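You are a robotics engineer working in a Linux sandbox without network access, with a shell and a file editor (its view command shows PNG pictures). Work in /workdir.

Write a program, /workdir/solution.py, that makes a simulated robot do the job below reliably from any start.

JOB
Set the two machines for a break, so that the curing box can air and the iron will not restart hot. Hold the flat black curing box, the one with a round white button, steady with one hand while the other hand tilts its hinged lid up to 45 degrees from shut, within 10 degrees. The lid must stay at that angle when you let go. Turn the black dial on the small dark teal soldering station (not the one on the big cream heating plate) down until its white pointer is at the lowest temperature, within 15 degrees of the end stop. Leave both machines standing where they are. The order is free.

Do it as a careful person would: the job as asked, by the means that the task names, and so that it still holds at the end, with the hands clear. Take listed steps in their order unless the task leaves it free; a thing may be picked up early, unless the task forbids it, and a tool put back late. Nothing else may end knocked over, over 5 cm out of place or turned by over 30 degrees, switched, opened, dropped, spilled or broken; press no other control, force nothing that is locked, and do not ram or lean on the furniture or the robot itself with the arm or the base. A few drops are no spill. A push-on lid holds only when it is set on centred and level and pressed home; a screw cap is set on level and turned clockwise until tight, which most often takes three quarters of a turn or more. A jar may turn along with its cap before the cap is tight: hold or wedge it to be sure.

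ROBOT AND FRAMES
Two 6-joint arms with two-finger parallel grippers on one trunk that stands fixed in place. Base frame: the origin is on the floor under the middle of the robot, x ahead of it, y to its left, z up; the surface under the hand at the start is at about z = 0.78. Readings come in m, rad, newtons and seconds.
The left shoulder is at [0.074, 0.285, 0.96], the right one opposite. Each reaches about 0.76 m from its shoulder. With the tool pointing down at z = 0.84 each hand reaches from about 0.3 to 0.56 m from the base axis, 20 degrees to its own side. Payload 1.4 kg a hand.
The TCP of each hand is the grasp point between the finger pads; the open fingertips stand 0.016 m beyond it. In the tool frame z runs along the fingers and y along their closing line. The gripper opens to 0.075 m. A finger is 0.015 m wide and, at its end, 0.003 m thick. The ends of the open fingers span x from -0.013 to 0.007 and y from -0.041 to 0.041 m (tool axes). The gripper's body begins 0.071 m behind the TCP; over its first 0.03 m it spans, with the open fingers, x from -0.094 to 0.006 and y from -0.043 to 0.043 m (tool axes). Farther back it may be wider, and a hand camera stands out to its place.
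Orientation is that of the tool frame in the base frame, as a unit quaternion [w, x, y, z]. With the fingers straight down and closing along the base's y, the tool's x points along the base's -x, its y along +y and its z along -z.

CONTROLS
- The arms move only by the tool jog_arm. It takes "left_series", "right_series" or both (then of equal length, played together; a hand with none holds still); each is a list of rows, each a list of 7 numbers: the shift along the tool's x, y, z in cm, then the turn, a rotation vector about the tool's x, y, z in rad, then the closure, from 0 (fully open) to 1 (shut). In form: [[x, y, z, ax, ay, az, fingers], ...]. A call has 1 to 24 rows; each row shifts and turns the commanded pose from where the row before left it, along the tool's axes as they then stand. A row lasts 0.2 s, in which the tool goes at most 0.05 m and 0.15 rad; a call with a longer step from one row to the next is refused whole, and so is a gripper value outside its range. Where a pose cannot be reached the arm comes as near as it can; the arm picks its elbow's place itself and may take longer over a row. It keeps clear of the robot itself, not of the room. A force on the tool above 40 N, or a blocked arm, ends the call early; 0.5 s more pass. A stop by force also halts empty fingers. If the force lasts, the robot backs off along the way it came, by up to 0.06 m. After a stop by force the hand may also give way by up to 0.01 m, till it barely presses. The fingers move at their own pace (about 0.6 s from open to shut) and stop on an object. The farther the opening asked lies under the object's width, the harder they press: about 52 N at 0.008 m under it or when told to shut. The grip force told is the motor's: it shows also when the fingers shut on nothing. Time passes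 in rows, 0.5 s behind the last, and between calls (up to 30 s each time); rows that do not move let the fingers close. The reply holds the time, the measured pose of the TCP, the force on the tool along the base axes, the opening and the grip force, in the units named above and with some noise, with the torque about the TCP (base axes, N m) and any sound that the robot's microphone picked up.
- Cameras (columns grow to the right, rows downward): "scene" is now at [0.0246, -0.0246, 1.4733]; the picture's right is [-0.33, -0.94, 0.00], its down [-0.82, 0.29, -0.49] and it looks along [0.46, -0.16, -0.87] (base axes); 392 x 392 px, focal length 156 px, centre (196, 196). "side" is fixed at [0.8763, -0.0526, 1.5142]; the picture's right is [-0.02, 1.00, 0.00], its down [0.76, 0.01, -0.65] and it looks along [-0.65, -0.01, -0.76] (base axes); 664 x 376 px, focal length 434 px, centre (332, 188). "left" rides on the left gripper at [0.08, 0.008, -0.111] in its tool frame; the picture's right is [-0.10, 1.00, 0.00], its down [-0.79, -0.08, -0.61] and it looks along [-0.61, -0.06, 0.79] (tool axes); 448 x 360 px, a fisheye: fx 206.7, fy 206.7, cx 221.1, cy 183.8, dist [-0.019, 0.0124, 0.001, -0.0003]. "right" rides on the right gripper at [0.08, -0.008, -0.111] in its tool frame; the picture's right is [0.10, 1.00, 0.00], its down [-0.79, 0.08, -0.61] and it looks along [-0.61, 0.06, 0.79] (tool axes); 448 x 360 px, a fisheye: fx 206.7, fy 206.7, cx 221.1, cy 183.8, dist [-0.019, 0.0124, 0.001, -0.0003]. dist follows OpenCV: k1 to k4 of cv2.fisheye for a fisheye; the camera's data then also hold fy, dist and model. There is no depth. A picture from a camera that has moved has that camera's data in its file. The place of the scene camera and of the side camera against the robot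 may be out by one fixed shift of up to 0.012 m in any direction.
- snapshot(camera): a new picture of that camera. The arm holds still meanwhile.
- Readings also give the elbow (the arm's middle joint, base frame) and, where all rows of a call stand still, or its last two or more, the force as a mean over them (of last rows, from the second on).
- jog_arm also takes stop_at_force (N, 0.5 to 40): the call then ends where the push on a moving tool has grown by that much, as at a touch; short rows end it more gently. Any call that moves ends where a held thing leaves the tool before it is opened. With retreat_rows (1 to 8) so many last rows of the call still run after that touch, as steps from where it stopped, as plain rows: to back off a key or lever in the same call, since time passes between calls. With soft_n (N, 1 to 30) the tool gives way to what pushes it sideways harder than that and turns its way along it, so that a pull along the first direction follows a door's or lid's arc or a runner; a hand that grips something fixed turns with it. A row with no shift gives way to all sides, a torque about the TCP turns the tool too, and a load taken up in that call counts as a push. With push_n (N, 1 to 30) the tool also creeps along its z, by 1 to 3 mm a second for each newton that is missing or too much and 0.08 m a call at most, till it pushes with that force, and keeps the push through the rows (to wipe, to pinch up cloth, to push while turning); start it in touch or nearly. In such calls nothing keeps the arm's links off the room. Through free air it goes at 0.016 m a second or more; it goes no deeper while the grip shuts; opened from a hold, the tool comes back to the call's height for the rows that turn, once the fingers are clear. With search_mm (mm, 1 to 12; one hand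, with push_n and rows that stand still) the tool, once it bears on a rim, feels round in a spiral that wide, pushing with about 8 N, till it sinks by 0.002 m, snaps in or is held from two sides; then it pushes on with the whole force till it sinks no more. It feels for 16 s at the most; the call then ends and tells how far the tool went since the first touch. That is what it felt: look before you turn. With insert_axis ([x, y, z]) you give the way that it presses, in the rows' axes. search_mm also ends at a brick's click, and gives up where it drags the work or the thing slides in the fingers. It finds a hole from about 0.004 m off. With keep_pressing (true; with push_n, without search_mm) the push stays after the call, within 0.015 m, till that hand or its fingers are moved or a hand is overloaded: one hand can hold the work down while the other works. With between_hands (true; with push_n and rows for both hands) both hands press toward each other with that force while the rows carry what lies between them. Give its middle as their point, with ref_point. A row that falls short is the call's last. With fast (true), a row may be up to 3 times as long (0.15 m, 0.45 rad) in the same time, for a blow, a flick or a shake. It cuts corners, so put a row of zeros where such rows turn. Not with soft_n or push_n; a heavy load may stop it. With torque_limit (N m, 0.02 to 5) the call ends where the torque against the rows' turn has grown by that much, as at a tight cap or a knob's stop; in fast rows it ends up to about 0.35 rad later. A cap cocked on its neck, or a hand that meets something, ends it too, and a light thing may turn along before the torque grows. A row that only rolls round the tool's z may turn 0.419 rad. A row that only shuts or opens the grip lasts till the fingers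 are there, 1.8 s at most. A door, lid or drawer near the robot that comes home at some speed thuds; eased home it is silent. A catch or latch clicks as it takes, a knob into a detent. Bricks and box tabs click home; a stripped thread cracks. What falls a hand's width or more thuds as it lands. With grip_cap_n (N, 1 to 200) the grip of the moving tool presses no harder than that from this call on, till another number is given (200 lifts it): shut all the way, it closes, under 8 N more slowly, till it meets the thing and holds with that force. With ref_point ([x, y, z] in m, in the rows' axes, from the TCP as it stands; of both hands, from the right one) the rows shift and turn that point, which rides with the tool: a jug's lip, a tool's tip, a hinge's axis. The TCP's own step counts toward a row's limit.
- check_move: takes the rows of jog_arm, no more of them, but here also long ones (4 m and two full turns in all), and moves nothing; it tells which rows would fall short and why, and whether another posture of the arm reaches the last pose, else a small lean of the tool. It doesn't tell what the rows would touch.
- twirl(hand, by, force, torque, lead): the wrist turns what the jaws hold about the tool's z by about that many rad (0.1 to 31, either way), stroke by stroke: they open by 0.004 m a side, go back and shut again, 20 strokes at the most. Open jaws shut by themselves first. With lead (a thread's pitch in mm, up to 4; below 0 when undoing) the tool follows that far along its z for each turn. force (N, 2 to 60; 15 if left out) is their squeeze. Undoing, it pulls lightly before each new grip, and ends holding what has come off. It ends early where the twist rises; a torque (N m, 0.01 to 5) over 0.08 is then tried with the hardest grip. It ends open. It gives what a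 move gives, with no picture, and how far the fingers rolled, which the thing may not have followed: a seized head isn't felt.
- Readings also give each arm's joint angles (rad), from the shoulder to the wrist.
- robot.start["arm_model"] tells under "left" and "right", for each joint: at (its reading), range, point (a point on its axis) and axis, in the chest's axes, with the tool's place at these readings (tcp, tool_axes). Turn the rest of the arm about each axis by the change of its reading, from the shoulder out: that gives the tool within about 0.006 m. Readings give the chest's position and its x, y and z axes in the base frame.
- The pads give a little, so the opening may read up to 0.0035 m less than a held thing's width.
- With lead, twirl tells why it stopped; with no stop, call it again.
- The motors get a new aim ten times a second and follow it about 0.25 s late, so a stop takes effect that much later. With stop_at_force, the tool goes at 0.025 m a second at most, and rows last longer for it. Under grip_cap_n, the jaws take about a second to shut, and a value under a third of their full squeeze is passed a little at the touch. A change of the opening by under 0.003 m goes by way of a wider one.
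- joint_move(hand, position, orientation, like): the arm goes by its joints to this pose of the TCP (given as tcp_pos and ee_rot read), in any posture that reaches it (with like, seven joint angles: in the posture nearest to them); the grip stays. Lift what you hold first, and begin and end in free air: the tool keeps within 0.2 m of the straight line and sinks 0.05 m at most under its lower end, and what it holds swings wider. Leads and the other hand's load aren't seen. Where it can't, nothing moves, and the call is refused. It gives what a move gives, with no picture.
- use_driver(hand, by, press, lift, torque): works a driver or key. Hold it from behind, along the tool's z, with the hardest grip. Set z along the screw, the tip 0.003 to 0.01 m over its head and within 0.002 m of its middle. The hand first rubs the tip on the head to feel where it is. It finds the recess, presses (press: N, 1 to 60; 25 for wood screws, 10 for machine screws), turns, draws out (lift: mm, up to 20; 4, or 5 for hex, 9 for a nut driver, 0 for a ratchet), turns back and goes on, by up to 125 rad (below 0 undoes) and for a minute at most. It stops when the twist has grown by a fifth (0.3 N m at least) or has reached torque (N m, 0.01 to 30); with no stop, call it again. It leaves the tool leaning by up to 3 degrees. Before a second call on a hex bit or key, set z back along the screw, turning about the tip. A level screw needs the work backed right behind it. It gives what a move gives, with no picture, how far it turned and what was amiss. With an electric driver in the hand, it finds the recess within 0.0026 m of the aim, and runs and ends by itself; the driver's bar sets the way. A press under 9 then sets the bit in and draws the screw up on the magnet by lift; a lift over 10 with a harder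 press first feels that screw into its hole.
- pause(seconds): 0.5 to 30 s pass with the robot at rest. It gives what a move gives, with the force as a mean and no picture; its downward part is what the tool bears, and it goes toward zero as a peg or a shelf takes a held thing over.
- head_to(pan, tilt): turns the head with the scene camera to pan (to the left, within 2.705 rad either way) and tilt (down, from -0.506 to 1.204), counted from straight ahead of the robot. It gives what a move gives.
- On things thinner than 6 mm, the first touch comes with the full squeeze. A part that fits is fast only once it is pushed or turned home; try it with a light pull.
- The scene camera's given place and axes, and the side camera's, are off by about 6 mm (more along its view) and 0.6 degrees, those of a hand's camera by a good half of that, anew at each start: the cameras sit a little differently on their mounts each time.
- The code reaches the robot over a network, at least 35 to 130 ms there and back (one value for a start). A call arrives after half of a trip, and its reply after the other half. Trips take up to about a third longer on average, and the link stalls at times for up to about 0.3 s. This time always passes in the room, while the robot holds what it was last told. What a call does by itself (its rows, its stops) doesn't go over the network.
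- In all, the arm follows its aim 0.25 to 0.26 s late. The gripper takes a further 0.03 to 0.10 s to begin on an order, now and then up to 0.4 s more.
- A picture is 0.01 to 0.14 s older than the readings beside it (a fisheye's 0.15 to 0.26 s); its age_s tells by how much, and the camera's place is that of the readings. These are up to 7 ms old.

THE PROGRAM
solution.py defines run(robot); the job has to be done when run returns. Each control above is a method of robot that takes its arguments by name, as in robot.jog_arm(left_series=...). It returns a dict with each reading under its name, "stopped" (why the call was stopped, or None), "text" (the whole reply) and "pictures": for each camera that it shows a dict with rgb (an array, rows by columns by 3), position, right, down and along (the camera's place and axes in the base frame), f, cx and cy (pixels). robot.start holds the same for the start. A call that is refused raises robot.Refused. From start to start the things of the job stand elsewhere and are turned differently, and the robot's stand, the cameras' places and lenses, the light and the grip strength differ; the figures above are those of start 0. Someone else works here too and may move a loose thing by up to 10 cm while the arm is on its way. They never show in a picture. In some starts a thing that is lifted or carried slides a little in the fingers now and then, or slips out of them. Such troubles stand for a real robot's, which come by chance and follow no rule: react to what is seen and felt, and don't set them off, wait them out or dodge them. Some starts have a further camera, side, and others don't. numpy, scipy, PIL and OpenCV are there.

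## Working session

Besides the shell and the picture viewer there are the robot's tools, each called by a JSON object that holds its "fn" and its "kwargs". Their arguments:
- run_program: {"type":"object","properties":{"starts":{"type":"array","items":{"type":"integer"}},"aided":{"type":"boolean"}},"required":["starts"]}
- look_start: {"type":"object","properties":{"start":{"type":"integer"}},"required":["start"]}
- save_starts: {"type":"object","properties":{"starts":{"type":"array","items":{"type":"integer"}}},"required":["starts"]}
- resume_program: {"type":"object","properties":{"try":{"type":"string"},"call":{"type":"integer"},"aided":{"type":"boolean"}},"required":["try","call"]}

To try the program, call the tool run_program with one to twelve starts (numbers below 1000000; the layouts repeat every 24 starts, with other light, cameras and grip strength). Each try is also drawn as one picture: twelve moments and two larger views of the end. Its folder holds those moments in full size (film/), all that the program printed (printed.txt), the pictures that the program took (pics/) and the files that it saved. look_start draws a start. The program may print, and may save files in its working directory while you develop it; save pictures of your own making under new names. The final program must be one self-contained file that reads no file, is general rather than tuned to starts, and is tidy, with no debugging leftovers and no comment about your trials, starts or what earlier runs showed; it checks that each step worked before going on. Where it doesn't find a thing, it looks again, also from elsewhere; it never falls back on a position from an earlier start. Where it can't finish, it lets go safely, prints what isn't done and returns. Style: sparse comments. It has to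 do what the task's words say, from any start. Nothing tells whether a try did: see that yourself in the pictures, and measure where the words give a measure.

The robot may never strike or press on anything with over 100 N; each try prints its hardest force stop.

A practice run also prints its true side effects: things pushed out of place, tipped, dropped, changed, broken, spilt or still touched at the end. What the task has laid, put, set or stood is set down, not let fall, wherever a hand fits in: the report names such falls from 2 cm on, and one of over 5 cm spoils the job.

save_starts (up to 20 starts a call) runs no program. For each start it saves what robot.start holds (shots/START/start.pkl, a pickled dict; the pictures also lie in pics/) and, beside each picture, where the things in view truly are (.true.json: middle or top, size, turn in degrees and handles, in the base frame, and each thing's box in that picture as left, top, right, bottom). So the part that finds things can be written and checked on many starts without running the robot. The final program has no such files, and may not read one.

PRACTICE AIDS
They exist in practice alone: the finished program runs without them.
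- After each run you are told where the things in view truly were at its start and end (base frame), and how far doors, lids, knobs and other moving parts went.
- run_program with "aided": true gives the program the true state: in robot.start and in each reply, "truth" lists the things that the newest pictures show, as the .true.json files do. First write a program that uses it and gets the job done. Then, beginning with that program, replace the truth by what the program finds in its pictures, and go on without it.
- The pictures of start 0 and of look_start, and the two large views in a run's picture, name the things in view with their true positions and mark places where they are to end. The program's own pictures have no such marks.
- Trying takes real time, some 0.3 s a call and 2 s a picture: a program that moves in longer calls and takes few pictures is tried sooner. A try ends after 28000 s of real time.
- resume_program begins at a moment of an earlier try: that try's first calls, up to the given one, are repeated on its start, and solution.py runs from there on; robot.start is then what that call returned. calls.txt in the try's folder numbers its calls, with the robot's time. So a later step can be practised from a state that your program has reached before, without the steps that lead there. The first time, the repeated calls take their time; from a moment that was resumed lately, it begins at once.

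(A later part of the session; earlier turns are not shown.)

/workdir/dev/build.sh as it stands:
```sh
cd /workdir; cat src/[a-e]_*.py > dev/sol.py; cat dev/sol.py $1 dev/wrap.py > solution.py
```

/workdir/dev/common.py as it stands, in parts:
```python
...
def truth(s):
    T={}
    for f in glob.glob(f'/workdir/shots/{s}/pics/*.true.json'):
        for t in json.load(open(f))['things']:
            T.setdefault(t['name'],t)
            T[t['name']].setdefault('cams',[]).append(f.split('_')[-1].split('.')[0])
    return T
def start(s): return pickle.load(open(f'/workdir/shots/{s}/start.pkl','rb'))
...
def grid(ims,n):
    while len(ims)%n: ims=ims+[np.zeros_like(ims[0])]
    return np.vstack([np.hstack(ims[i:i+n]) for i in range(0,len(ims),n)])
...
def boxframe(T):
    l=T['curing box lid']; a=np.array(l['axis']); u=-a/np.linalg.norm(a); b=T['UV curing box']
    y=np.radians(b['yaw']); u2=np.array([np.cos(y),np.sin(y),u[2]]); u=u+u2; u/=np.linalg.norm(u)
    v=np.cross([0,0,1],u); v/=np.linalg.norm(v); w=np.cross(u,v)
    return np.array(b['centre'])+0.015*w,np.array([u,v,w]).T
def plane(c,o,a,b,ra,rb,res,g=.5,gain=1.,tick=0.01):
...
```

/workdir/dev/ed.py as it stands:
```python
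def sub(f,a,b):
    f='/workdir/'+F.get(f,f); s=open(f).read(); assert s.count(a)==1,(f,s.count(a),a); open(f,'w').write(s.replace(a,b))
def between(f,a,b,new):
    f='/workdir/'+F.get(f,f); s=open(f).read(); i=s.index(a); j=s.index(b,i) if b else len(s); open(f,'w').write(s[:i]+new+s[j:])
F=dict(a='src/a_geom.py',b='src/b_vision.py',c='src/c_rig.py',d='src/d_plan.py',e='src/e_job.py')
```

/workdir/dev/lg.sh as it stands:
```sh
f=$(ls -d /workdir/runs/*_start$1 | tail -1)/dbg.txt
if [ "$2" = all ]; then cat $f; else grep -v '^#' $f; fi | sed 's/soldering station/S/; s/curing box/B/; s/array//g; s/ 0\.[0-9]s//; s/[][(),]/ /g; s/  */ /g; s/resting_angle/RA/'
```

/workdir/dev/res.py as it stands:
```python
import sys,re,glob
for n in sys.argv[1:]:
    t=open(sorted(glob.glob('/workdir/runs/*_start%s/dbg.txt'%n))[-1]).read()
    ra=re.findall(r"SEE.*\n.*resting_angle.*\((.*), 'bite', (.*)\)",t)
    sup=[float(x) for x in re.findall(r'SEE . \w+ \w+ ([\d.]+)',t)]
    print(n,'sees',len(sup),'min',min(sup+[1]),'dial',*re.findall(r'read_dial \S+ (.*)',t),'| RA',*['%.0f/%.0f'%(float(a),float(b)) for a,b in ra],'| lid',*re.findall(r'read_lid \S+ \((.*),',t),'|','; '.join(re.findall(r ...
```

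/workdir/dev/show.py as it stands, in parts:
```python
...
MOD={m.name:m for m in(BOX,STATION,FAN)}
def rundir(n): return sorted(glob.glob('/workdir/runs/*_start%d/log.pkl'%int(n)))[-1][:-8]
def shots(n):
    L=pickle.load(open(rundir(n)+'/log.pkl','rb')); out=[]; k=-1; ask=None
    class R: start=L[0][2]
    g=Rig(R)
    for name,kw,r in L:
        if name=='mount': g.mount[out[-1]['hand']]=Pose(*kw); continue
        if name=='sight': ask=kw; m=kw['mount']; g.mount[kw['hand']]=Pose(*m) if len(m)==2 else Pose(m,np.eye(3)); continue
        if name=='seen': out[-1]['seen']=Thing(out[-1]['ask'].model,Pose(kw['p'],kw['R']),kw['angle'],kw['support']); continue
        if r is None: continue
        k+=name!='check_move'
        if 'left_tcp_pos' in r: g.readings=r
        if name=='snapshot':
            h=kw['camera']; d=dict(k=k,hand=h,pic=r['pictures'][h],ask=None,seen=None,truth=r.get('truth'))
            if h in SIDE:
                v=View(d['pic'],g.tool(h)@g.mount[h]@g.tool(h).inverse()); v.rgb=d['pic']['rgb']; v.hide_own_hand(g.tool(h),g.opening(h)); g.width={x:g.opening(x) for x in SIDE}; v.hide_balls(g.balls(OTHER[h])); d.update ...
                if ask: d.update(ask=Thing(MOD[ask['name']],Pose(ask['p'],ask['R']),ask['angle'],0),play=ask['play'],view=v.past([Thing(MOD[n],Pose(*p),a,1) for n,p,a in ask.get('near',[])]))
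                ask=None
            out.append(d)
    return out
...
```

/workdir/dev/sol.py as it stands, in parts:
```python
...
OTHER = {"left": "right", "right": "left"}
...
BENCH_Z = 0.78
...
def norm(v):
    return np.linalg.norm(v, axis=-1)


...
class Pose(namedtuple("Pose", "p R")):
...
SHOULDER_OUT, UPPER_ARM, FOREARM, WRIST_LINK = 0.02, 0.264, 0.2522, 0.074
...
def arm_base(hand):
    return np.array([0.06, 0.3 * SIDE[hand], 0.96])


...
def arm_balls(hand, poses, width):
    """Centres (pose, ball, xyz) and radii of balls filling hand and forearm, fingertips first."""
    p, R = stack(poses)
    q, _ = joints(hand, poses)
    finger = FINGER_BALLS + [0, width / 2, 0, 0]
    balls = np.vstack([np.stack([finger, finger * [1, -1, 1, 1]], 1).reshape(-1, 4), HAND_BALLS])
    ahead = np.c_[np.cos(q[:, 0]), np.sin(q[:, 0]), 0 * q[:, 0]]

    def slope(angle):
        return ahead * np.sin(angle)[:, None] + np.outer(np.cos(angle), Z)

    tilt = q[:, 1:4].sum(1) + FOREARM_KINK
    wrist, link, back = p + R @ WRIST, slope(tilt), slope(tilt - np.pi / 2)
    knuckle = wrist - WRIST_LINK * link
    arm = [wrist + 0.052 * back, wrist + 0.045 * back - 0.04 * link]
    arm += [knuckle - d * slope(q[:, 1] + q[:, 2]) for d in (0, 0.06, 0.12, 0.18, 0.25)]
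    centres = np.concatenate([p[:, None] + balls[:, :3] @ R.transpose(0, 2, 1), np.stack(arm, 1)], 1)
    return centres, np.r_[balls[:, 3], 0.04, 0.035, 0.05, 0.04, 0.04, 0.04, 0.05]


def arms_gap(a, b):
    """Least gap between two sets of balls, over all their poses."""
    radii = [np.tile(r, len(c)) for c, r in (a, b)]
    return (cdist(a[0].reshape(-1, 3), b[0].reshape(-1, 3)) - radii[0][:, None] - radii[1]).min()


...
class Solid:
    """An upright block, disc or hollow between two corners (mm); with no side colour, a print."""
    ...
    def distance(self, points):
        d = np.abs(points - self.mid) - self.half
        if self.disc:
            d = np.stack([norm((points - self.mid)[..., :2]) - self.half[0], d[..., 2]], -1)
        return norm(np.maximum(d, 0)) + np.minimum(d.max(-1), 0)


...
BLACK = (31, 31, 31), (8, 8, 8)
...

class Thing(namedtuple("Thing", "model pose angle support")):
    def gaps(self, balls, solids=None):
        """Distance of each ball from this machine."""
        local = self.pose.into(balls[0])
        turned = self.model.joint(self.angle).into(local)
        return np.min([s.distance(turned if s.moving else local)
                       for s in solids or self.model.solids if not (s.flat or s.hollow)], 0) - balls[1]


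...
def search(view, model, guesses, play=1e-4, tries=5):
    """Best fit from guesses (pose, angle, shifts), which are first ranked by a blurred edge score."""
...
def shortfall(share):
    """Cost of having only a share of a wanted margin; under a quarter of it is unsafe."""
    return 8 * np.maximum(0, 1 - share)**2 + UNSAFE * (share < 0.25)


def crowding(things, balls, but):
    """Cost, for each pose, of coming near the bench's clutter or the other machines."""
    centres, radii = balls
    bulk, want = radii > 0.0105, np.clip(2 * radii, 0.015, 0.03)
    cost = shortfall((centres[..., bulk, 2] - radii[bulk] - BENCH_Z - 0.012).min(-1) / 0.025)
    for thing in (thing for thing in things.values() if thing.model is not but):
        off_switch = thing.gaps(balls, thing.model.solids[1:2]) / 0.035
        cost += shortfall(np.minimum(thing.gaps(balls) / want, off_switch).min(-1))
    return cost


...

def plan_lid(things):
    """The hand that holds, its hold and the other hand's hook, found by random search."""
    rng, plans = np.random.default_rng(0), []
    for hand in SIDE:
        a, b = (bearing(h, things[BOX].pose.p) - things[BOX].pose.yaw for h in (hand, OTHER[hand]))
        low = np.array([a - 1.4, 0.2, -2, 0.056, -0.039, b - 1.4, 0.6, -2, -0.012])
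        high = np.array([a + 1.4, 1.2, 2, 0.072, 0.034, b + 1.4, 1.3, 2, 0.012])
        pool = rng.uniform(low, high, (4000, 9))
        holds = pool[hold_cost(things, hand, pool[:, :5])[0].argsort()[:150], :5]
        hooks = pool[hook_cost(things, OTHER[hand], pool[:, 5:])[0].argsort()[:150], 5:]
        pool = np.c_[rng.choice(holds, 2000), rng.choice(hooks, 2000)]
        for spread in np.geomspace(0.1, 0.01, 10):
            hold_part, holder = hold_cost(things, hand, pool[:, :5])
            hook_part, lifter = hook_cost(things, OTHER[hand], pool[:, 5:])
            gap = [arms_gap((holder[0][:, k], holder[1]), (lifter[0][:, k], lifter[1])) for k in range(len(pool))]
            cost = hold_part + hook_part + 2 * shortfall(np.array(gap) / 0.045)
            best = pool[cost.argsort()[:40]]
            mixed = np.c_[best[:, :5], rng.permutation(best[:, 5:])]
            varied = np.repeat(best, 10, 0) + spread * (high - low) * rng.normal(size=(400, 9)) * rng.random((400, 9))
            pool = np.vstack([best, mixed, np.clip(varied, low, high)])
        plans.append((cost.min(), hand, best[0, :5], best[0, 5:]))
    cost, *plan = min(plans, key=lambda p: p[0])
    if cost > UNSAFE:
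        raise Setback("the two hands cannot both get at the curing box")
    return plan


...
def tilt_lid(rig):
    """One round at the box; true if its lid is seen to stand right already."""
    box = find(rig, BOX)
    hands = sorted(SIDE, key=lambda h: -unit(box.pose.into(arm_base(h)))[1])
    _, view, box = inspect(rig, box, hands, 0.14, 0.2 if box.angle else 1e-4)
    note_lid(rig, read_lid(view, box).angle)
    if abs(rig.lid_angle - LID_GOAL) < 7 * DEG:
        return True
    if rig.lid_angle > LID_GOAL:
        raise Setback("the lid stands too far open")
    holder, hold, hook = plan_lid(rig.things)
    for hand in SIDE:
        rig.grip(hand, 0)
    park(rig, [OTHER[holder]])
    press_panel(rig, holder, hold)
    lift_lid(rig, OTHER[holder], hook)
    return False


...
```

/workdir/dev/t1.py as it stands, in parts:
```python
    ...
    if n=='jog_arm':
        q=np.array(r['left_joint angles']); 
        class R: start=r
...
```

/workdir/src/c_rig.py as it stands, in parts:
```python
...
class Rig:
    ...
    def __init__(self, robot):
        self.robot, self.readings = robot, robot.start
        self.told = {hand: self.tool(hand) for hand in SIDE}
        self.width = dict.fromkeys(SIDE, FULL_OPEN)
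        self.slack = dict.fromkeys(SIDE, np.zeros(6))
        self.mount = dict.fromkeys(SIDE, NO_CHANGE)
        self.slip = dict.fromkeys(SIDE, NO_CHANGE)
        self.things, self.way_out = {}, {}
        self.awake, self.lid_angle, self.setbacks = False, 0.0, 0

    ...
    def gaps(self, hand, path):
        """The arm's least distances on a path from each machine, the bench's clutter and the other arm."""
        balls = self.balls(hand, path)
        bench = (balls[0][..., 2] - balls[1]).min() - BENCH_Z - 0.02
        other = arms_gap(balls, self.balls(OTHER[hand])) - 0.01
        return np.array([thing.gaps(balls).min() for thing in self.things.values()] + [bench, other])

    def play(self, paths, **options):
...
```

View /workdir/dev/out/a.png

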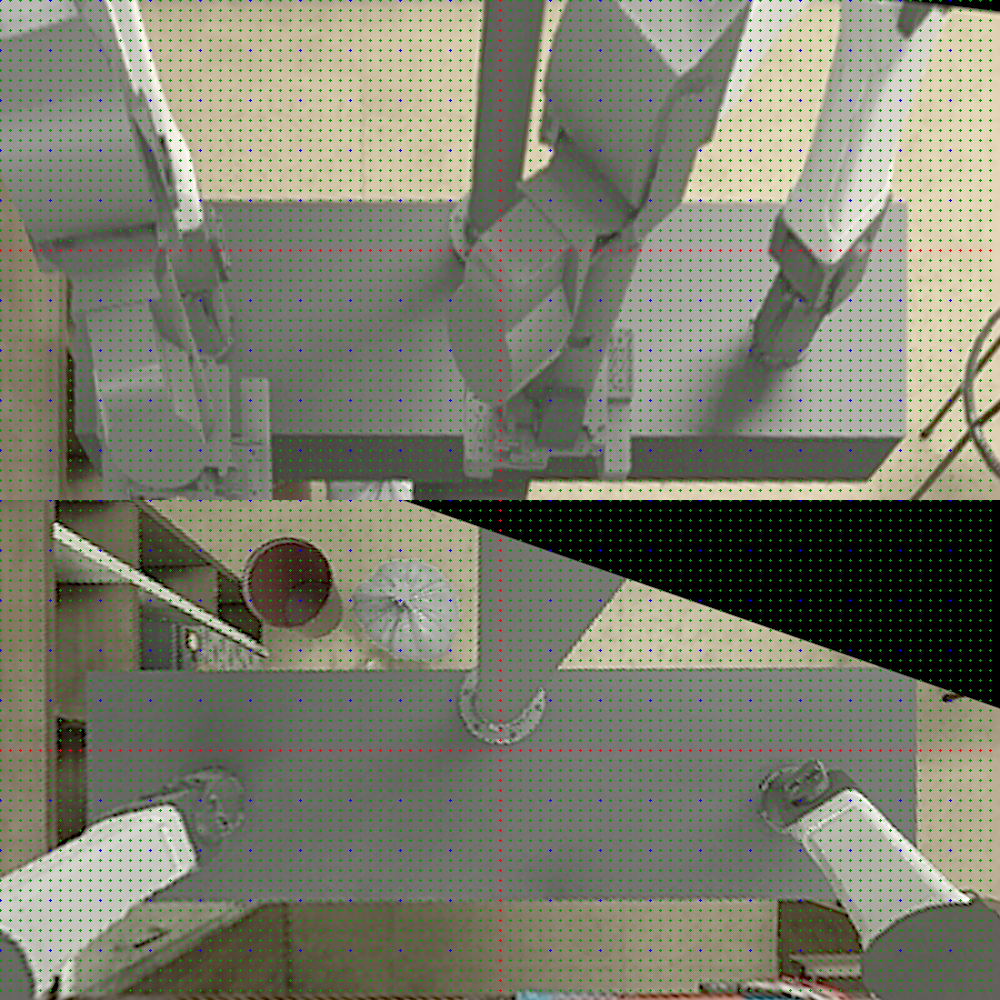

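```bash
cd /workdir/dev && python - <<'E'
from ed import *
sub('a','''filling hand and forearm, fingertips first''','''filling hand and arm, fingertips first''')
sub('a','''    centres = np.concatenate([p[:, None]''','''    arm += [arm_base(hand) + SHOULDER_OUT * ahead + d * slope(q[:, 1]) for d in (0, 0.05, 0.1, 0.15, 0.2)]
    centres = np.concatenate([p[:, None]''')
sub('a','''0.05, 0.04, 0.04, 0.04, 0.05]''','''0.05, 0.04, 0.04, 0.04, 0.05, [0.04] * 5]''')
sub('b','''

class Thing(''','''
# The bench with its clutter, and the robot's crossbeam and mast (base frame).
FIXTURES = [
    Solid((0, -1000, 0), (1000, 1000, 792), *BLACK),
    Solid((-90, -430, 800), (156, 430, 868), *BLACK),
    Solid((-80, -30, 868), (-20, 30, 1500), *BLACK, disc=True),
]


def fixture_gaps(balls):
    return np.min([solid.distance(balls[0]) for solid in FIXTURES], 0) - balls[1]


class Thing(''')
sub('c','''        """The arm's least distances on a path from each machine, the bench's clutter and the other arm."""
        balls = self.balls(hand, path)
        bench = (balls[0][..., 2] - balls[1]).min() - BENCH_Z - 0.02
        other = arms_gap(balls, self.balls(OTHER[hand])) - 0.01
        return np.array([thing.gaps(balls).min() for thing in self.things.values()] + [bench, other])
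''','''        """The arm's least distances on a path from each machine, the fixtures and the other arm."""
        balls = self.balls(hand, path)
        fixtures = fixture_gaps(balls).min() - 0.008
        other = arms_gap(balls, self.balls(OTHER[hand])) - 0.01
        return np.array([thing.gaps(balls).min() for thing in self.things.values()] + [fixtures, other])
''')
sub('d','''    """Cost, for each pose, of coming near the bench's clutter or the other machines."""
    centres, radii = balls
    bulk, want = radii > 0.0105, np.clip(2 * radii, 0.015, 0.03)
    cost = shortfall((centres[..., bulk, 2] - radii[bulk] - BENCH_Z - 0.012).min(-1) / 0.025)
''','''    """Cost, for each pose, of coming near the fixtures or the other machines."""
    bulk, want = balls[1] > 0.0105, np.clip(2 * balls[1], 0.015, 0.03)
    cost = shortfall(fixture_gaps(balls)[..., bulk].min(-1) / 0.025)
''')
E
bash build.sh; python plantest.py 0 1 2 3 4 5 6 7 8 9 10 11 > out/p1.txt & python plantest.py 12 13 14 15 16 17 18 19 20 21 22 23 > out/p2.txt; wait; cat out/p1.txt out/p2.txt
```

```text
0 hold r 58 50 -46 (65,13) c0.9 r0.52 lid13 but16 F27 | hook -34 55 73 x-2 c0.4 bite12 tab8 low-24 B33 | gap 45 11s
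1 hold r 56 44 -25 (66,8) c0.7 r0.92 lid13 but16 F31 | hook -17 53 -89 x-10 c0.5 bite11 tab8 low-23 B32 | gap 44 10s
2 hold l -92 45 16 (67,33) c1.6 r0.20 lid11 but35  | hook 49 52 82 x11 c0.7 bite12 tab8 low-24 B31 | gap 44 10s
3 hold l -50 46 18 (67,34) c5.2 r0.21 lid10 but36 S6 | hook 17 52 90 x-10 c0.8 bite10 tab8 low-24  | gap 53 10s
4 hold l -59 41 5 (67,32) c1.0 r0.23 lid14 but33 S29 | hook 27 53 90 x-9 c0.9 bite10 tab8 low-24 F21 B30 | gap 72 10s
5 hold r 87 38 -28 (63,16) c0.6 r0.44 lid14 but18  | hook -45 56 -78 x6 c1.1 bite10 tab8 low-23 S23 B29 | gap 47 11s
6 hold r 87 33 -28 (66,19) c0.5 r0.33 lid17 but19  | hook -46 55 -74 x6 c0.8 bite11 tab8 low-23 S25 B31 | gap 44 11s
7 hold r 18 42 29 (65,10) c0.6 r0.99 lid17 but14 F25 | hook -36 54 76 x-2 c0.4 bite12 tab8 low-23 B33 | gap 44 11s
8 hold r 57 50 -46 (65,11) c0.9 r0.66 lid12 but15 F28 | hook -32 54 73 x-8 c0.5 bite10 tab8 low-24 B34 | gap 43 11s
9 hold r 63 36 108 (66,18) c0.6 r0.76 lid14 but20  | hook -47 55 -74 x6 c0.9 bite11 tab8 low-23 S24 B32 | gap 55 11s
10 hold r 109 24 54 (66,8) c0.2 r0.45 lid15 but14  | hook -39 51 89 x-10 c1.5 bite10 tab8 low-24 B30 | gap 88 11s
11 hold r 50 55 -62 (72,-39) c4.7 r0.54 lid17 but11 F31 | hook -52 52 90 x-10 c0.9 bite10 tab8 low-24 B33 | gap 62 10s
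12 hold r 51 51 -52 (66,13) c0.9 r0.56 lid13 but15 F29 | hook -37 56 75 x-6 c0.8 bite11 tab8 low-23 B31 | gap 45 11s
13 hold r 75 44 78 (64,8) c0.6 r0.32 lid16 but15  | hook -17 45 -96 x-12 c4.3 bite10 tab6 low-25 S16 | gap 93 10s
14 hold l -64 42 8 (67,30) c1.0 r0.24 lid13 but31 S28 | hook 60 56 73 x-6 c0.8 bite11 tab8 low-23 F27 B32 | gap 61 10s
15 hold l -92 35 2 (66,29) c0.8 r0.22 lid13 but30  | hook 60 51 84 x9 c0.8 bite12 tab8 low-24 B32 | gap 45 10s
16 hold r 58 46 -42 (66,14) c0.7 r0.84 lid13 but17 F31 | hook -38 54 73 x-5 c0.4 bite11 tab8 low-24 B33 | gap 45 10s
17 hold r 19 38 35 (65,10) c0.5 r1.12 lid17 but15 F26 | hook -37 53 81 x2 c0.3 bite12 tab8 low-23 B33 | gap 44 11s
18 hold l -83 34 0 (65,30) c0.7 r0.21 lid14 but31 S31 | hook 61 54 75 x-3 c0.4 bite11 tab8 low-23 F34 B33 | gap 58 11s
19 hold r 102 29 30 (66,13) c0.4 r0.50 lid15 but19  | hook -28 51 90 x-10 c1.5 bite10 tab8 low-24 B30 | gap 62 11s
20 hold r 21 40 34 (65,10) c0.5 r0.98 lid16 but15 F29 | hook -30 52 86 x-11 c0.3 bite11 tab8 low-23 B34 | gap 45 11s
21 hold r 19 43 30 (64,11) c0.6 r1.11 lid16 but15 F24 | hook -34 54 77 x-2 c0.3 bite11 tab8 low-23 B33 | gap 44 11s
22 hold r 37 60 -88 (70,-38) c4.5 r0.32 lid14 but11 F28 | hook -49 53 90 x-10 c1.0 bite10 tab8 low-24 B30 | gap 44 11s
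23 hold r 33 22 65 (65,13) c0.2 r0.98 lid14 but19  | hook -47 53 -85 x-10 c0.3 bite12 tab8 low-23 B34 | gap 51 10s
```

```bash
cd /workdir && grep -n "fixture_gaps\|awake" src/*.py && ls runs | tail -8
```

```text
src/b_vision.py:149:def fixture_gaps(balls):
src/c_rig.py:22:        self.awake, self.lid_angle, self.setbacks = False, 0.0, 0
src/c_rig.py:38:        fixtures = fixture_gaps(balls).min() - 0.008
src/c_rig.py:201:    rig.awake = True
src/c_rig.py:206:    if not rig.awake:
src/d_plan.py:23:    cost = shortfall(fixture_gaps(balls)[..., bulk].min(-1) / 0.025)
010_start45
011_start45
012_start45
013_start30
013_start31
013_start32
013_start33
013_start50
```

```bash
cd /workdir/dev && python - <<'E'
from ed import *
sub('d','''def plan_lid(things):
    """The hand that holds, its hold and the other hand's hook, found by random search."""
    rng, plans = np.random.default_rng(0), []''','''def plan_lid(things, tried=()):
    """The hand that holds, its hold and the other hand's hook, by random search away from the plans tried."""
    rng, plans = np.random.default_rng(len(tried)), []''')
sub('d','''            best = pool[cost.argsort()[:40]]
''','''            for _, hold, hook in (plan for plan in tried if plan[0] == hand):
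                cost += np.exp(-4 * norm(pool[:, :5] - hold)**2) + np.exp(-4 * norm(pool[:, 5:] - hook)**2)
            best = pool[cost.argsort()[:40]]
''')
sub('c','''self.things, self.way_out = {}, {}''','''self.things, self.way_out, self.plans = {}, {}, []''')
sub('e','''    holder, hold, hook = plan_lid(rig.things)
''','''    rig.plans.append(plan_lid(rig.things, rig.plans))
    holder, hold, hook = rig.plans[-1]
''')
E
bash build.sh
```

```text
(no output)
```

{"fn": "run_program", "kwargs": {"starts": [74,85,34,36,38,39]}}

```text
start 74: the program ran to its end; ended at 153 s after 102 calls; force stops 0; side effects: none; picture: runs/014_start74/film.png
truly, at the start (base frame, m): UV curing box middle [0.414, -0.142, 0.795], turned -30.0 degrees; curing box lid middle [0.399, -0.134, 0.815], turned to -0.0 degrees (shut 0.0, open 100.0); temperature dial middle [0.614, 0.083, 0.839], turned to 70.0 degrees (shut 0.0, open 240.0); heating plate dial middle [0.355, -0.365, 0.836], turned to 0.0 degrees (shut 0.0, open 240.0); soldering iron middle [0.321, 0.153, 0.795], turned -101.0 degrees; small black phone middle [0.361, 0.037, 0.784], turned -86.0 degrees; wide rubber offcut middle [0.39, 0.096, 0.785], turned 0.0 degrees; flat file middle [0.412, 0.098, 0.789], turned -83.0 degrees; heating plate switch middle [0.357, -0.432, 0.827], turned to -12.0 degrees (shut -12.0, open 12.0); tin heat shield middle [0.392, 0.173, 0.788], turned -90.0 degrees; tweezers arm middle [0.411, 0.173, 0.793], turned to -0.0 degrees (shut 0.0, open 5.0); curved tweezers middle [0.413, 0.182, 0.792], turned -55.0 degrees; red precision screwdriver middle [0.448, 0.093, 0.793], turned -97.0 degrees; curing box button middle [0.459, -0.189, 0.811], slid to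 -0.0 (shut 0.0, open 0.002); red soldering pad middle [0.372, 0.22, 0.785], turned -92.0 degrees; small lithium cell middle [0.441, 0.169, 0.79], turned -140.0 degrees
truly, at the end (base frame, m): UV curing box middle [0.414, -0.141, 0.795], turned -31.0 degrees; curing box lid middle [0.407, -0.118, 0.851], turned to 50.5 degrees (shut 0.0, open 100.0); temperature dial middle [0.614, 0.083, 0.839], turned to 0.0 degrees (shut 0.0, open 240.0); heating plate dial middle [0.355, -0.365, 0.836], turned to 0.0 degrees (shut 0.0, open 240.0); blue phone mainboard middle [0.325, 0.27, 0.79], turned -73.0 degrees; red soldering pad middle [0.372, 0.22, 0.785], turned -92.0 degrees; tweezers arm middle [0.411, 0.173, 0.793], turned to -0.0 degrees (shut 0.0, open 5.0); silicone work mat middle [0.415, 0.234, 0.784], turned -92.0 degrees; tin heat shield middle [0.392, 0.173, 0.788], turned -90.0 degrees; curing box button middle [0.459, -0.189, 0.811], slid to -0.0 (shut 0.0, open 0.002); curved tweezers middle [0.413, 0.182, 0.792], turned -55.0 degrees; earpiece speaker middle [0.457, 0.256, 0.789], turned -66.0 degrees; soldering iron middle [0.321, 0.153, 0.795], turned -101.0 degrees; scorched rubber block middle [0.409, 0.345, 0.787], turned 0.0 degrees; white earbud middle [0.47, 0.269, 0.791], turned -102.0 degrees; opened neckband module middle [0.478, 0.216, 0.791], turned -57.0 degrees
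truly, parts that move: curing box lid turns from 0 (shut) to 100 (open) degrees: -0 at the start, -0 to 50.7 on the way, 50.5 at the end; temperature dial turns from 0 (shut) to 240 (open) degrees: 70 at the start, -0 to 70 on the way, 0 at the end; heating plate dial turns from 0 (shut) to 240 (open) degrees: 0 at the start, 0 to 0 on the way, 0 at the end; heating plate switch turns from -12 (shut) to 12 (open) degrees: -12 at the start, -12 to -12 on the way, -12 at the end; tweezers arm turns from 0 (shut) to 5 (open) degrees: -0 at the start, -0 to -0 on the way, -0 at the end; curing box button slides from 0 (shut) to 2 (open) mm: -0 at the start, -0 to -0 on the way, -0 at the end; soldering station switch turns from -12 (shut) to 12 (open) degrees: -12 at the start, -12 to -12 on the way, -12 at the end; right mat lid turns from 0 (shut) to 130 (open) degrees: -0 at the start, -0 to -0 on the way, -0 at the end

start 85: the program ran to its end; ended at 38 s after 44 calls; force stops 0; side effects: none; picture: runs/014_start85/film.png
truly, at the start (base frame, m): UV curing box middle [0.357, 0.335, 0.799], turned -87.0 degrees; curing box lid middle [0.355, 0.353, 0.819], turned to -0.0 degrees (shut 0.0, open 100.0); temperature dial middle [0.305, 0.492, 0.839], turned to 70.0 degrees (shut 0.0, open 240.0); paper warranty label middle [0.31, 0.321, 0.824], its own corners [[0.3, 0.34, 0.822], [0.301, 0.301, 0.821], [0.321, 0.301, 0.824], [0.32, 0.341, 0.825]], 100% lying open; soldering iron cord middle [0.299, 0.335, 0.785]; spare part pack middle [0.239, 0.371, 0.782], turned 45.0 degrees; curing box button middle [0.342, 0.271, 0.815], slid to -0.0 (shut 0.0, open 0.002); small black phone middle [0.16, 0.279, 0.784], turned -42.0 degrees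; flat file middle [0.155, 0.358, 0.788], turned -39.0 degrees; wide rubber offcut middle [0.139, 0.34, 0.785], turned 45.0 degrees; red precision screwdriver middle [0.181, 0.377, 0.793], turned -52.0 degrees; right mat lid middle [0.217, 0.412, 0.787], turned to -0.0 degrees (shut 0.0, open 130.0); middle mat lid middle [0.193, 0.439, 0.787], turned to -0.0 degrees (shut 0.0, open 130.0); soldering station switch middle [0.335, 0.45, 0.83], turned to -12.0 degrees (shut -12.0, open 12.0); small lithium cell middle [0.124, 0.428, 0.789], turned -95.0 degrees; left mat lid middle [0.169, 0.467, 0.787], turned to -0.0 degrees (shut 0.0, open 130.0)
truly, at the end (base frame, m): UV curing box middle [0.357, 0.335, 0.799], turned -87.0 degrees; curing box lid middle [0.355, 0.353, 0.819], turned to -0.0 degrees (shut 0.0, open 100.0); temperature dial middle [0.305, 0.492, 0.839], turned to 70.0 degrees (shut 0.0, open 240.0); paper warranty label middle [0.31, 0.321, 0.824], its own corners [[0.3, 0.34, 0.822], [0.301, 0.301, 0.821], [0.321, 0.301, 0.824], [0.32, 0.341, 0.825]], 100% lying open; soldering iron cord middle [0.299, 0.335, 0.785]; spare part pack middle [0.239, 0.371, 0.782], turned 45.0 degrees; curing box button middle [0.342, 0.272, 0.815], slid to -0.0 (shut 0.0, open 0.002); small black phone middle [0.16, 0.279, 0.784], turned -42.0 degrees; flat file middle [0.154, 0.358, 0.788], turned -39.0 degrees; wide rubber offcut middle [0.14, 0.341, 0.785], turned 45.0 degrees; right mat lid middle [0.217, 0.413, 0.787], turned to -0.0 degrees (shut 0.0, open 130.0); red precision screwdriver middle [0.181, 0.378, 0.793], turned -52.0 degrees; middle mat lid middle [0.193, 0.44, 0.787], turned to -0.0 degrees (shut 0.0, open 130.0); soldering station switch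 middle [0.335, 0.45, 0.83], turned to -12.0 degrees (shut -12.0, open 12.0); small lithium cell middle [0.124, 0.428, 0.789], turned -95.0 degrees; left mat lid middle [0.169, 0.467, 0.787], turned to -0.0 degrees (shut 0.0, open 130.0)
truly, parts that move: curing box lid turns from 0 (shut) to 100 (open) degrees: -0 at the start, -0 to -0 on the way, -0 at the end; temperature dial turns from 0 (shut) to 240 (open) degrees: 70 at the start, 70 to 70 on the way, 70 at the end; curing box button slides from 0 (shut) to 2 (open) mm: -0 at the start, -0 to -0 on the way, -0 at the end; right mat lid turns from 0 (shut) to 130 (open) degrees: -0 at the start, -0 to -0 on the way, -0 at the end; middle mat lid turns from 0 (shut) to 130 (open) degrees: -0 at the start, -0 to -0 on the way, -0 at the end; soldering station switch turns from -12 (shut) to 12 (open) degrees: -12 at the start, -12 to -12 on the way, -12 at the end; left mat lid turns from 0 (shut) to 130 (open) degrees: -0 at the start, -0 to -0 on the way, -0 at the end
 (left hand out of reach, approached as far as the arm can).
While clearing the hands: a move ended early (left hand out of reach, approached as far as the arm can).
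While clearing the hands: a move ended early (left hand out of reach, approached as far as the arm can).
While clearing the hands: a move ended early (left hand out of reach, approached as far as the arm can).
While clearing the hands: a move ended early (left hand out of reach, approached as far as the arm can).
While clearing the hands: a move ended early (left hand out of reach, approached as far as the arm can).
Not done: turning the dial down, because a move ended early (left hand out of reach, approached as far as the arm can).
While clearing the hands: a move ended early (left hand out of reach, approached as far as the arm can).
While clearing the hands: a move ended early (left hand out of reach, approached as far as the arm can).
While clearing the hands: a move ended early (left hand out of reach, approached as far as the arm can).
While clearing the hands: a move ended early (left hand out of reach, approached as far as the arm can).
While clearing the hands: a move ended early (left hand out of reach, approached as far as the arm can).
While clearing the hands: a move ended early (left hand out of reach, approached as far as the arm can).
While clearing the hands: a move ended early (left hand out of reach, approached as far as the arm can).
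While clearing the hands: a move ended early (left hand out of reach, approached as far as the arm can).
While clearing the hands: a move ended early (left hand out of reach, approached as far as the arm can).
While clearing the hands: a move ended early (left hand out of reach, approached as far as the arm can).
While clearing the hands: a move ended early (left hand out of reach, approached as far as the arm can).
While clearing the hands: a move ended early (left hand out of reach, approached as far as the arm can).
While clearing the hands: a move ended early (left hand out of reach, approached as far as the arm can).
While clearing the hands: a move ended early (left hand out of reach, approached as far as the arm can).
Not done: tilting the lid, because a move ended early (left hand out of reach, approached as far as the arm can).
While clearing the hands: a move ended early (left hand out of reach, approached as far as the arm can).
While clearing the hands: a move ended early (left hand out of reach, approached as far as the arm can).

start 34: the program ran to its end; ended at 159 s after 109 calls; force stops 0; side effects: none; picture: runs/014_start34/film.png
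truly, at the start (base frame, m): UV curing box middle [0.403, -0.094, 0.795], turned -53.0 degrees; curing box lid middle [0.392, -0.081, 0.815], turned to -0.0 degrees (shut 0.0, open 100.0); temperature dial middle [0.614, 0.083, 0.839], turned to 70.0 degrees (shut 0.0, open 240.0); soldering iron middle [0.321, 0.153, 0.795], turned -101.0 degrees; curing box button middle [0.427, -0.155, 0.811], slid to -0.0 (shut 0.0, open 0.002); small black phone middle [0.361, 0.037, 0.784], turned -86.0 degrees; wide rubber offcut middle [0.39, 0.096, 0.785], turned 0.0 degrees; flat file middle [0.412, 0.098, 0.789], turned -83.0 degrees; tin heat shield middle [0.392, 0.173, 0.788], turned -90.0 degrees; tweezers arm middle [0.411, 0.173, 0.793], turned to -0.0 degrees (shut 0.0, open 5.0); heating plate dial middle [0.355, -0.365, 0.836], turned to 0.0 degrees (shut 0.0, open 240.0); curved tweezers middle [0.413, 0.182, 0.792], turned -55.0 degrees; red precision screwdriver middle [0.448, 0.093, 0.793], turned -97.0 degrees; red soldering pad middle [0.372, 0.22, 0.785], turned -92.0 degrees; small lithium cell middle [0.441, 0.169, 0.79], turned -140.0 degrees; blue phone mainboard middle [0.325, 0.27, 0.79], turned -73.0 degrees
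truly, at the end (base frame, m): UV curing box middle [0.403, -0.094, 0.795], turned -53.0 degrees; curing box lid middle [0.403, -0.072, 0.849], turned to 45.4 degrees (shut 0.0, open 100.0); temperature dial middle [0.614, 0.083, 0.839], turned to 0.1 degrees (shut 0.0, open 240.0); heating plate dial middle [0.355, -0.365, 0.836], turned to 0.0 degrees (shut 0.0, open 240.0); blue phone mainboard middle [0.325, 0.27, 0.79], turned -73.0 degrees; red soldering pad middle [0.372, 0.22, 0.785], turned -92.0 degrees; curing box button middle [0.427, -0.155, 0.811], slid to -0.0 (shut 0.0, open 0.002); tweezers arm middle [0.411, 0.173, 0.793], turned to -0.0 degrees (shut 0.0, open 5.0); silicone work mat middle [0.415, 0.234, 0.784], turned -92.0 degrees; tin heat shield middle [0.392, 0.173, 0.788], turned -90.0 degrees; curved tweezers middle [0.413, 0.182, 0.792], turned -55.0 degrees; soldering iron middle [0.321, 0.153, 0.795], turned -101.0 degrees; scorched rubber block middle [0.409, 0.345, 0.787], turned 0.0 degrees; white earbud middle [0.47, 0.269, 0.791], turned -102.0 degrees; opened neckband module middle [0.478, 0.216, 0.791], turned -57.0 degrees; small lithium cell middle [0.441, 0.169, 0.79], turned -140.0 degrees
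truly, parts that move: curing box lid turns from 0 (shut) to 100 (open) degrees: -0 at the start, -0 to 45.4 on the way, 45.4 at the end; temperature dial turns from 0 (shut) to 240 (open) degrees: 70 at the start, 0.1 to 70 on the way, 0.1 at the end; curing box button slides from 0 (shut) to 2 (open) mm: -0 at the start, -0 to -0 on the way, -0 at the end; tweezers arm turns from 0 (shut) to 5 (open) degrees: -0 at the start, -0 to -0 on the way, -0 at the end; heating plate dial turns from 0 (shut) to 240 (open) degrees: 0 at the start, 0 to 0 on the way, 0 at the end; soldering station switch turns from -12 (shut) to 12 (open) degrees: -12 at the start, -12 to -12 on the way, -12 at the end; right mat lid turns from 0 (shut) to 130 (open) degrees: -0 at the start, -0 to -0 on the way, -0 at the end; middle mat lid turns from 0 (shut) to 130 (open) degrees: -0 at the start, -0 to -0 on the way, -0 at the end

start 36: the program ran to its end; ended at 168 s after 123 calls; force stops 0; side effects: warranty tag on the floor; picture: runs/014_start36/film.png
truly, at the start (base frame, m): UV curing box middle [0.544, -0.123, 0.799], turned -93.0 degrees; curing box lid middle [0.544, -0.105, 0.819], turned to -0.0 degrees (shut 0.0, open 100.0); temperature dial middle [0.614, 0.034, 0.839], turned to 70.0 degrees (shut 0.0, open 240.0); soldering iron middle [0.321, 0.103, 0.795], turned -101.0 degrees; small black phone middle [0.361, -0.013, 0.784], turned -86.0 degrees; wide rubber offcut middle [0.39, 0.046, 0.785], turned 0.0 degrees; flat file middle [0.412, 0.048, 0.789], turned -83.0 degrees; tin heat shield middle [0.392, 0.123, 0.788], turned -90.0 degrees; tweezers arm middle [0.411, 0.123, 0.793], turned to -0.0 degrees (shut 0.0, open 5.0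); curved tweezers middle [0.413, 0.132, 0.792], turned -55.0 degrees; red soldering pad middle [0.372, 0.17, 0.785], turned -92.0 degrees; blue phone mainboard middle [0.325, 0.22, 0.79], turned -73.0 degrees; red precision screwdriver middle [0.448, 0.043, 0.793], turned -97.0 degrees; small lithium cell middle [0.441, 0.119, 0.79], turned -140.0 degrees; silicone work mat middle [0.414, 0.184, 0.784], turned -92.0 degrees; opened neckband module middle [0.478, 0.166, 0.791], turned -57.0 degrees
truly, at the end (base frame, m): UV curing box middle [0.545, -0.123, 0.799], turned -95.0 degrees; curing box lid middle [0.562, -0.107, 0.854], turned to 48.7 degrees (shut 0.0, open 100.0); temperature dial middle [0.612, 0.034, 0.839], turned to 0.0 degrees (shut 0.0, open 240.0); blue phone mainboard middle [0.325, 0.22, 0.79], turned -73.0 degrees; heating plate dial middle [0.355, -0.415, 0.836], turned to 0.0 degrees (shut 0.0, open 240.0); scorched rubber block middle [0.409, 0.295, 0.787], turned 0.0 degrees; red soldering pad middle [0.372, 0.17, 0.785], turned -92.0 degrees; long rubber block middle [0.417, 0.325, 0.787], turned 0.0 degrees; silicone work mat middle [0.414, 0.184, 0.784], turned -92.0 degrees; white earbud middle [0.47, 0.219, 0.791], turned -102.0 degrees; plastic pry stick middle [0.477, 0.193, 0.79], turned -28.0 degrees; charging board middle [0.353, 0.364, 0.781], turned -28.0 degrees; tweezers arm middle [0.411, 0.123, 0.793], turned to -0.0 degrees (shut 0.0, open 5.0); tin heat shield middle [0.392, 0.123, 0.788], turned -90.0 degrees; curved tweezers middle [0.413, 0.132, 0.792], turned -55.0 degrees; curing box button middle [0.522, -0.184, 0.815], slid to -0.0 (shut 0.0, open 0.002)
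truly, parts that move: curing box lid turns from 0 (shut) to 100 (open) degrees: -0 at the start, -0 to 48.7 on the way, 48.7 at the end; temperature dial turns from 0 (shut) to 240 (open) degrees: 70 at the start, -0 to 70 on the way, 0 at the end; tweezers arm turns from 0 (shut) to 5 (open) degrees: -0 at the start, -0 to -0 on the way, -0 at the end; curing box button slides from 0 (shut) to 2 (open) mm: -0 at the start, -0 to -0 on the way, -0 at the end; heating plate dial turns from 0 (shut) to 240 (open) degrees: 0 at the start, 0 to 0 on the way, 0 at the end; soldering station switch turns from -12 (shut) to 12 (open) degrees: -12 at the start, -12 to -12 on the way, -12 at the end; right mat lid turns from 0 (shut) to 130 (open) degrees: -0 at the start, -0 to -0 on the way, -0 at the end; middle mat lid turns from 0 (shut) to 130 (open) degrees: -0 at the start, -0 to -0 on the way, -0 at the end

start 38: the program ran to its end; ended at 152 s after 105 calls; force stops 0; side effects: none; picture: runs/014_start38/film.png
truly, at the start (base frame, m): UV curing box middle [0.516, -0.073, 0.799], turned 4.0 degrees; curing box lid middle [0.499, -0.075, 0.819], turned to -0.0 degrees (shut 0.0, open 100.0); temperature dial middle [0.614, 0.083, 0.839], turned to 70.0 degrees (shut 0.0, open 240.0); soldering iron middle [0.321, 0.153, 0.795], turned -101.0 degrees; small black phone middle [0.361, 0.037, 0.784], turned -86.0 degrees; heating plate dial middle [0.355, -0.365, 0.836], turned to 0.0 degrees (shut 0.0, open 240.0); wide rubber offcut middle [0.39, 0.096, 0.785], turned 0.0 degrees; flat file middle [0.412, 0.098, 0.789], turned -83.0 degrees; tin heat shield middle [0.392, 0.173, 0.788], turned -90.0 degrees; tweezers arm middle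 [0.411, 0.173, 0.793], turned to -0.0 degrees (shut 0.0, open 5.0); curved tweezers middle [0.413, 0.182, 0.792], turned -55.0 degrees; red soldering pad middle [0.372, 0.22, 0.785], turned -92.0 degrees; red precision screwdriver middle [0.448, 0.093, 0.793], turned -97.0 degrees; blue phone mainboard middle [0.325, 0.27, 0.79], turned -73.0 degrees; small lithium cell middle [0.441, 0.169, 0.79], turned -140.0 degrees; charging port middle [0.464, 0.152, 0.785], turned -124.0 degrees
truly, at the end (base frame, m): UV curing box middle [0.517, -0.073, 0.799], turned 3.0 degrees; curing box lid middle [0.498, -0.06, 0.853], turned to 46.8 degrees (shut 0.0, open 100.0); temperature dial middle [0.614, 0.083, 0.839], turned to 0.2 degrees (shut 0.0, open 240.0); heating plate dial middle [0.355, -0.365, 0.836], turned to 0.0 degrees (shut 0.0, open 240.0); blue phone mainboard middle [0.325, 0.27, 0.79], turned -73.0 degrees; red soldering pad middle [0.372, 0.22, 0.785], turned -92.0 degrees; tweezers arm middle [0.411, 0.173, 0.793], turned to -0.0 degrees (shut 0.0, open 5.0); tin heat shield middle [0.392, 0.173, 0.788], turned -90.0 degrees; silicone work mat middle [0.415, 0.234, 0.784], turned -92.0 degrees; curved tweezers middle [0.413, 0.182, 0.792], turned -55.0 degrees; soldering iron middle [0.321, 0.153, 0.795], turned -101.0 degrees; heating plate switch middle [0.357, -0.432, 0.827], turned to -12.0 degrees (shut -12.0, open 12.0); white earbud middle [0.47, 0.269, 0.791], turned -102.0 degrees; scorched rubber block middle [0.409, 0.345, 0.787], turned 0.0 degrees; opened neckband module middle [0.478, 0.216, 0.791], turned -57.0 degrees; small lithium cell middle [0.441, 0.169, 0.79], turned -140.0 degrees
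truly, parts that move: curing box lid turns from 0 (shut) to 100 (open) degrees: -0 at the start, -0 to 46.9 on the way, 46.8 at the end; temperature dial turns from 0 (shut) to 240 (open) degrees: 70 at the start, 0.2 to 70 on the way, 0.2 at the end; heating plate dial turns from 0 (shut) to 240 (open) degrees: 0 at the start, 0 to 0 on the way, 0 at the end; tweezers arm turns from 0 (shut) to 5 (open) degrees: -0 at the start, -0 to -0 on the way, -0 at the end; soldering station switch turns from -12 (shut) to 12 (open) degrees: -12 at the start, -12 to -12 on the way, -12 at the end; right mat lid turns from 0 (shut) to 130 (open) degrees: -0 at the start, -0 to -0 on the way, -0 at the end; middle mat lid turns from 0 (shut) to 130 (open) degrees: -0 at the start, -0 to -0 on the way, -0 at the end; left mat lid turns from 0 (shut) to 130 (open) degrees: -0 at the start, -0 to -0 on the way, -0 at the end

start 39: the program ran to its end; ended at 151 s after 105 calls; force stops 0; side effects: none; picture: runs/014_start39/film.png
truly, at the start (base frame, m): UV curing box middle [0.363, -0.148, 0.795], turned -21.0 degrees; curing box lid middle [0.346, -0.143, 0.815], turned to -0.0 degrees (shut 0.0, open 100.0); temperature dial middle [0.564, 0.033, 0.839], turned to 70.0 degrees (shut 0.0, open 240.0); soldering iron middle [0.271, 0.103, 0.795], turned -101.0 degrees; heating plate dial middle [0.305, -0.415, 0.836], turned to 0.0 degrees (shut 0.0, open 240.0); small black phone middle [0.311, -0.013, 0.784], turned -86.0 degrees; wide rubber offcut middle [0.34, 0.046, 0.785], turned 0.0 degrees; flat file middle [0.362, 0.048, 0.789], turned -83.0 degrees; curing box button middle [0.415, -0.187, 0.811], slid to -0.0 (shut 0.0, open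 0.002); tin heat shield middle [0.342, 0.123, 0.788], turned -90.0 degrees; tweezers arm middle [0.361, 0.123, 0.793], turned to -0.0 degrees (shut 0.0, open 5.0); red precision screwdriver middle [0.398, 0.043, 0.793], turned -97.0 degrees; curved tweezers middle [0.363, 0.132, 0.792], turned -55.0 degrees; small lithium cell middle [0.391, 0.119, 0.79], turned -140.0 degrees; red soldering pad middle [0.322, 0.17, 0.785], turned -92.0 degrees; paper warranty label middle [0.414, -0.026, 0.783], its own corners [[0.395, -0.014, 0.784], [0.414, -0.049, 0.78], [0.432, -0.039, 0.781], [0.413, -0.004, 0.784]], 100% lying open
truly, at the end (base frame, m): UV curing box middle [0.363, -0.148, 0.795], turned -21.0 degrees; curing box lid middle [0.351, -0.129, 0.849], turned to 46.7 degrees (shut 0.0, open 100.0); temperature dial middle [0.564, 0.033, 0.839], turned to -0.0 degrees (shut 0.0, open 240.0); curing box button middle [0.415, -0.187, 0.811], slid to -0.0 (shut 0.0, open 0.002); scorched rubber block middle [0.359, 0.295, 0.787], turned 0.0 degrees; white earbud middle [0.42, 0.219, 0.791], turned -102.0 degrees; long rubber block middle [0.367, 0.325, 0.787], turned 0.0 degrees; heating plate dial middle [0.305, -0.415, 0.836], turned to 0.0 degrees (shut 0.0, open 240.0); blue phone mainboard middle [0.275, 0.22, 0.79], turned -73.0 degrees; fan rotor middle [0.535, -0.28, 0.847], turned to -0.0 degrees (shut 0.0, open 360.0); silicone work mat middle [0.364, 0.184, 0.784], turned -92.0 degrees; plastic pry stick middle [0.427, 0.193, 0.79], turned -28.0 degrees; red soldering pad middle [0.322, 0.17, 0.785], turned -92.0 degrees; opened neckband module middle [0.428, 0.166, 0.791], turned -57.0 degrees; large shield can middle [0.455, 0.259, 0.784], turned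 -75.0 degrees; square lithium cell middle [0.453, 0.218, 0.785], turned -70.0 degrees
truly, parts that move: curing box lid turns from 0 (shut) to 100 (open) degrees: -0 at the start, -0 to 46.8 on the way, 46.7 at the end; temperature dial turns from 0 (shut) to 240 (open) degrees: 70 at the start, -0 to 70 on the way, -0 at the end; heating plate dial turns from 0 (shut) to 240 (open) degrees: 0 at the start, 0 to 0 on the way, 0 at the end; curing box button slides from 0 (shut) to 2 (open) mm: -0 at the start, -0 to -0 on the way, -0 at the end; tweezers arm turns from 0 (shut) to 5 (open) degrees: -0 at the start, -0 to -0 on the way, -0 at the end; left mat lid turns from 0 (shut) to 130 (open) degrees: -0 at the start, -0 to -0 on the way, -0 at the end; fan rotor turns from 0 (shut) to 360 (open) degrees: -0 at the start, -0 to -0 on the way, -0 at the end; soldering station switch turns from -12 (shut) to 12 (open) degrees: -12 at the start, -12 to -12 on the way, -12 at the end
```

```bash
cd /workdir/dev && python res.py 74 34 36 38 39; bash lg.sh 85 all | head -8; python - <<'E'
from show import *
L=[x for x in pickle.load(open(rundir(85)+'/log.pkl','rb')) if x[2] is not None]
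for n,kw,r in L[1:5]: print(np.array(list(kw.values())[0])[:2],[v for k,v in r.items() if 'reach' in k], r['left_joint angles'])
ims=[]
for s in range(24):
    T=truth(s); o,R=boxframe(T); l=T.get('paper warranty label')
    print(s, l and np.round(1000*(np.array(l['centre'])-o)@R), end='; ')
    P=start(s)['pictures']; c=P.get('side') or P['right' if s!=13 else 'left']
    im=plane(c,o,R[:,0],-R[:,1],(-.12,.12),(-.09,.11),.0012,tick=1,g=.7); cv2.putText(im,str(s),(2,12),0,.5,(0,255,255)); ims.append(im)
cv2.imwrite('out/a.png',grid(ims,6))
E
```

```text
74 sees 19 min 0.46 dial 71.5 1.4 | RA -6/9 15/11 33/9 43/9 45/8 48/8 | lid -0.1 51.8 | 
34 sees 20 min 0.54 dial 71.4 2.0 | RA -4/7 15/9 36/10 43/10 46/10 | lid -1.1 47.7 | 
36 sees 23 min 0.37 dial 72.4 -3.6 | RA -6/10 9/10 31/14 44/15 47/15 | lid 1.7 49.1 | 
38 sees 20 min 0.45 dial 70.5 1.5 | RA -7/9 13/12 34/13 43/14 46/15 | lid -0.4 45.6 | 
39 sees 20 min 0.45 dial 71.3 0.1 | RA -8/6 13/8 34/10 42/11 46/12 | lid -1.0 44.0 | 
SETBACK a move ended early left hand out of reach approached as far as the arm can 
#1 t=0.8 l n=9 0.242 0.313 0.874 err 0. 0. 0. 0. 0. 0. F -1.6 -0.7 -0.6 w 0.075 
SETBACK a move ended early left hand out of reach approached as far as the arm can 
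#2 t=1.7 l n=7 0.242 0.313 0.874 err 0. 0. 0. 0. 0. 0. F -2.2 -1.0 -2.1 w 0.075 
SETBACK a move ended early left hand out of reach approached as far as the arm can 
#3 t=2.5 l n=7 0.243 0.313 0.874 err 0. 0. 0. 0. 0. 0. F -0.8 -1.5 -1.3 w 0.075 
SETBACK a move ended early left hand out of reach approached as far as the arm can 
#4 t=3.4 l n=9 0.243 0.313 0.874 err 0. 0. 0. 0. 0. 0. F -1.3 -1.0 -1.6 w 0.075 
[[-1.783  0.589 -0.245  0.     0.     0.     0.   ]
 [-1.783  0.589 -0.245  0.     0.     0.     0.   ]] ["row 1 (row 1: the arm would meet the robot's body; short by 0.017 m and 0.0 rad)"] [0.007, -0.892, 0.0, 2.857, 0.492, 1.59, -0.264]
[[-2.945  0.195 -1.404  0.023  0.028 -0.021  0.   ]
 [-2.92   0.038 -1.257  0.021  0.029 -0.021  0.   ]] ["row 1 (row 1: the arm would meet the robot's body; short by 0.033 m and 0.035 rad)"] [0.007, -0.892, 0.0, 2.857, 0.492, 1.59, -0.264]
[[-2.944  0.195 -1.403  0.023  0.028 -0.021  0.   ]
 [-2.919  0.038 -1.256  0.021  0.029 -0.021  0.   ]] ["row 1 (row 1: the arm would meet the robot's body; short by 0.033 m and 0.035 rad)"] [0.007, -0.894, 0.0, 2.857, 0.494, 1.59, -0.264]
[[-1.794  0.597 -0.266  0.     0.     0.     0.   ]
 [-1.794  0.597 -0.266  0.     0.     0.     0.   ]] ["row 1 (row 1: the arm would meet the robot's body; short by 0.02 m and 0.0 rad)"] [0.007, -0.894, 0.0, 2.857, 0.494, 1.59, -0.264]
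0 [ -89. -121.  -33.]; 1 None; 2 [-41. 169. -27.]; 3 None; 4 [-36. 120. -31.]; 5 [ 79. -45.  -1.]; 6 [ 62. -87. -32.]; 7 [-69. -98. -31.]; 8 None; 9 [ 58. -84. -30.]; 10 None; 11 [-112.  -50.  -33.]; 12 None; 13 [ 31. -72. -33.]; 14 [-45.  99. -31.]; 15 [  4. 132. -27.]; 16 None; 17 None; 18 [-65. 104. -31.]; 19 [-58. 145. -27.]; 20 [ -47. -111.  -33.]; 21 [-14. -47.   9.]; 22 [-121.  -42.  -31.]; 23 [ 10. -94. -31.]; 
```

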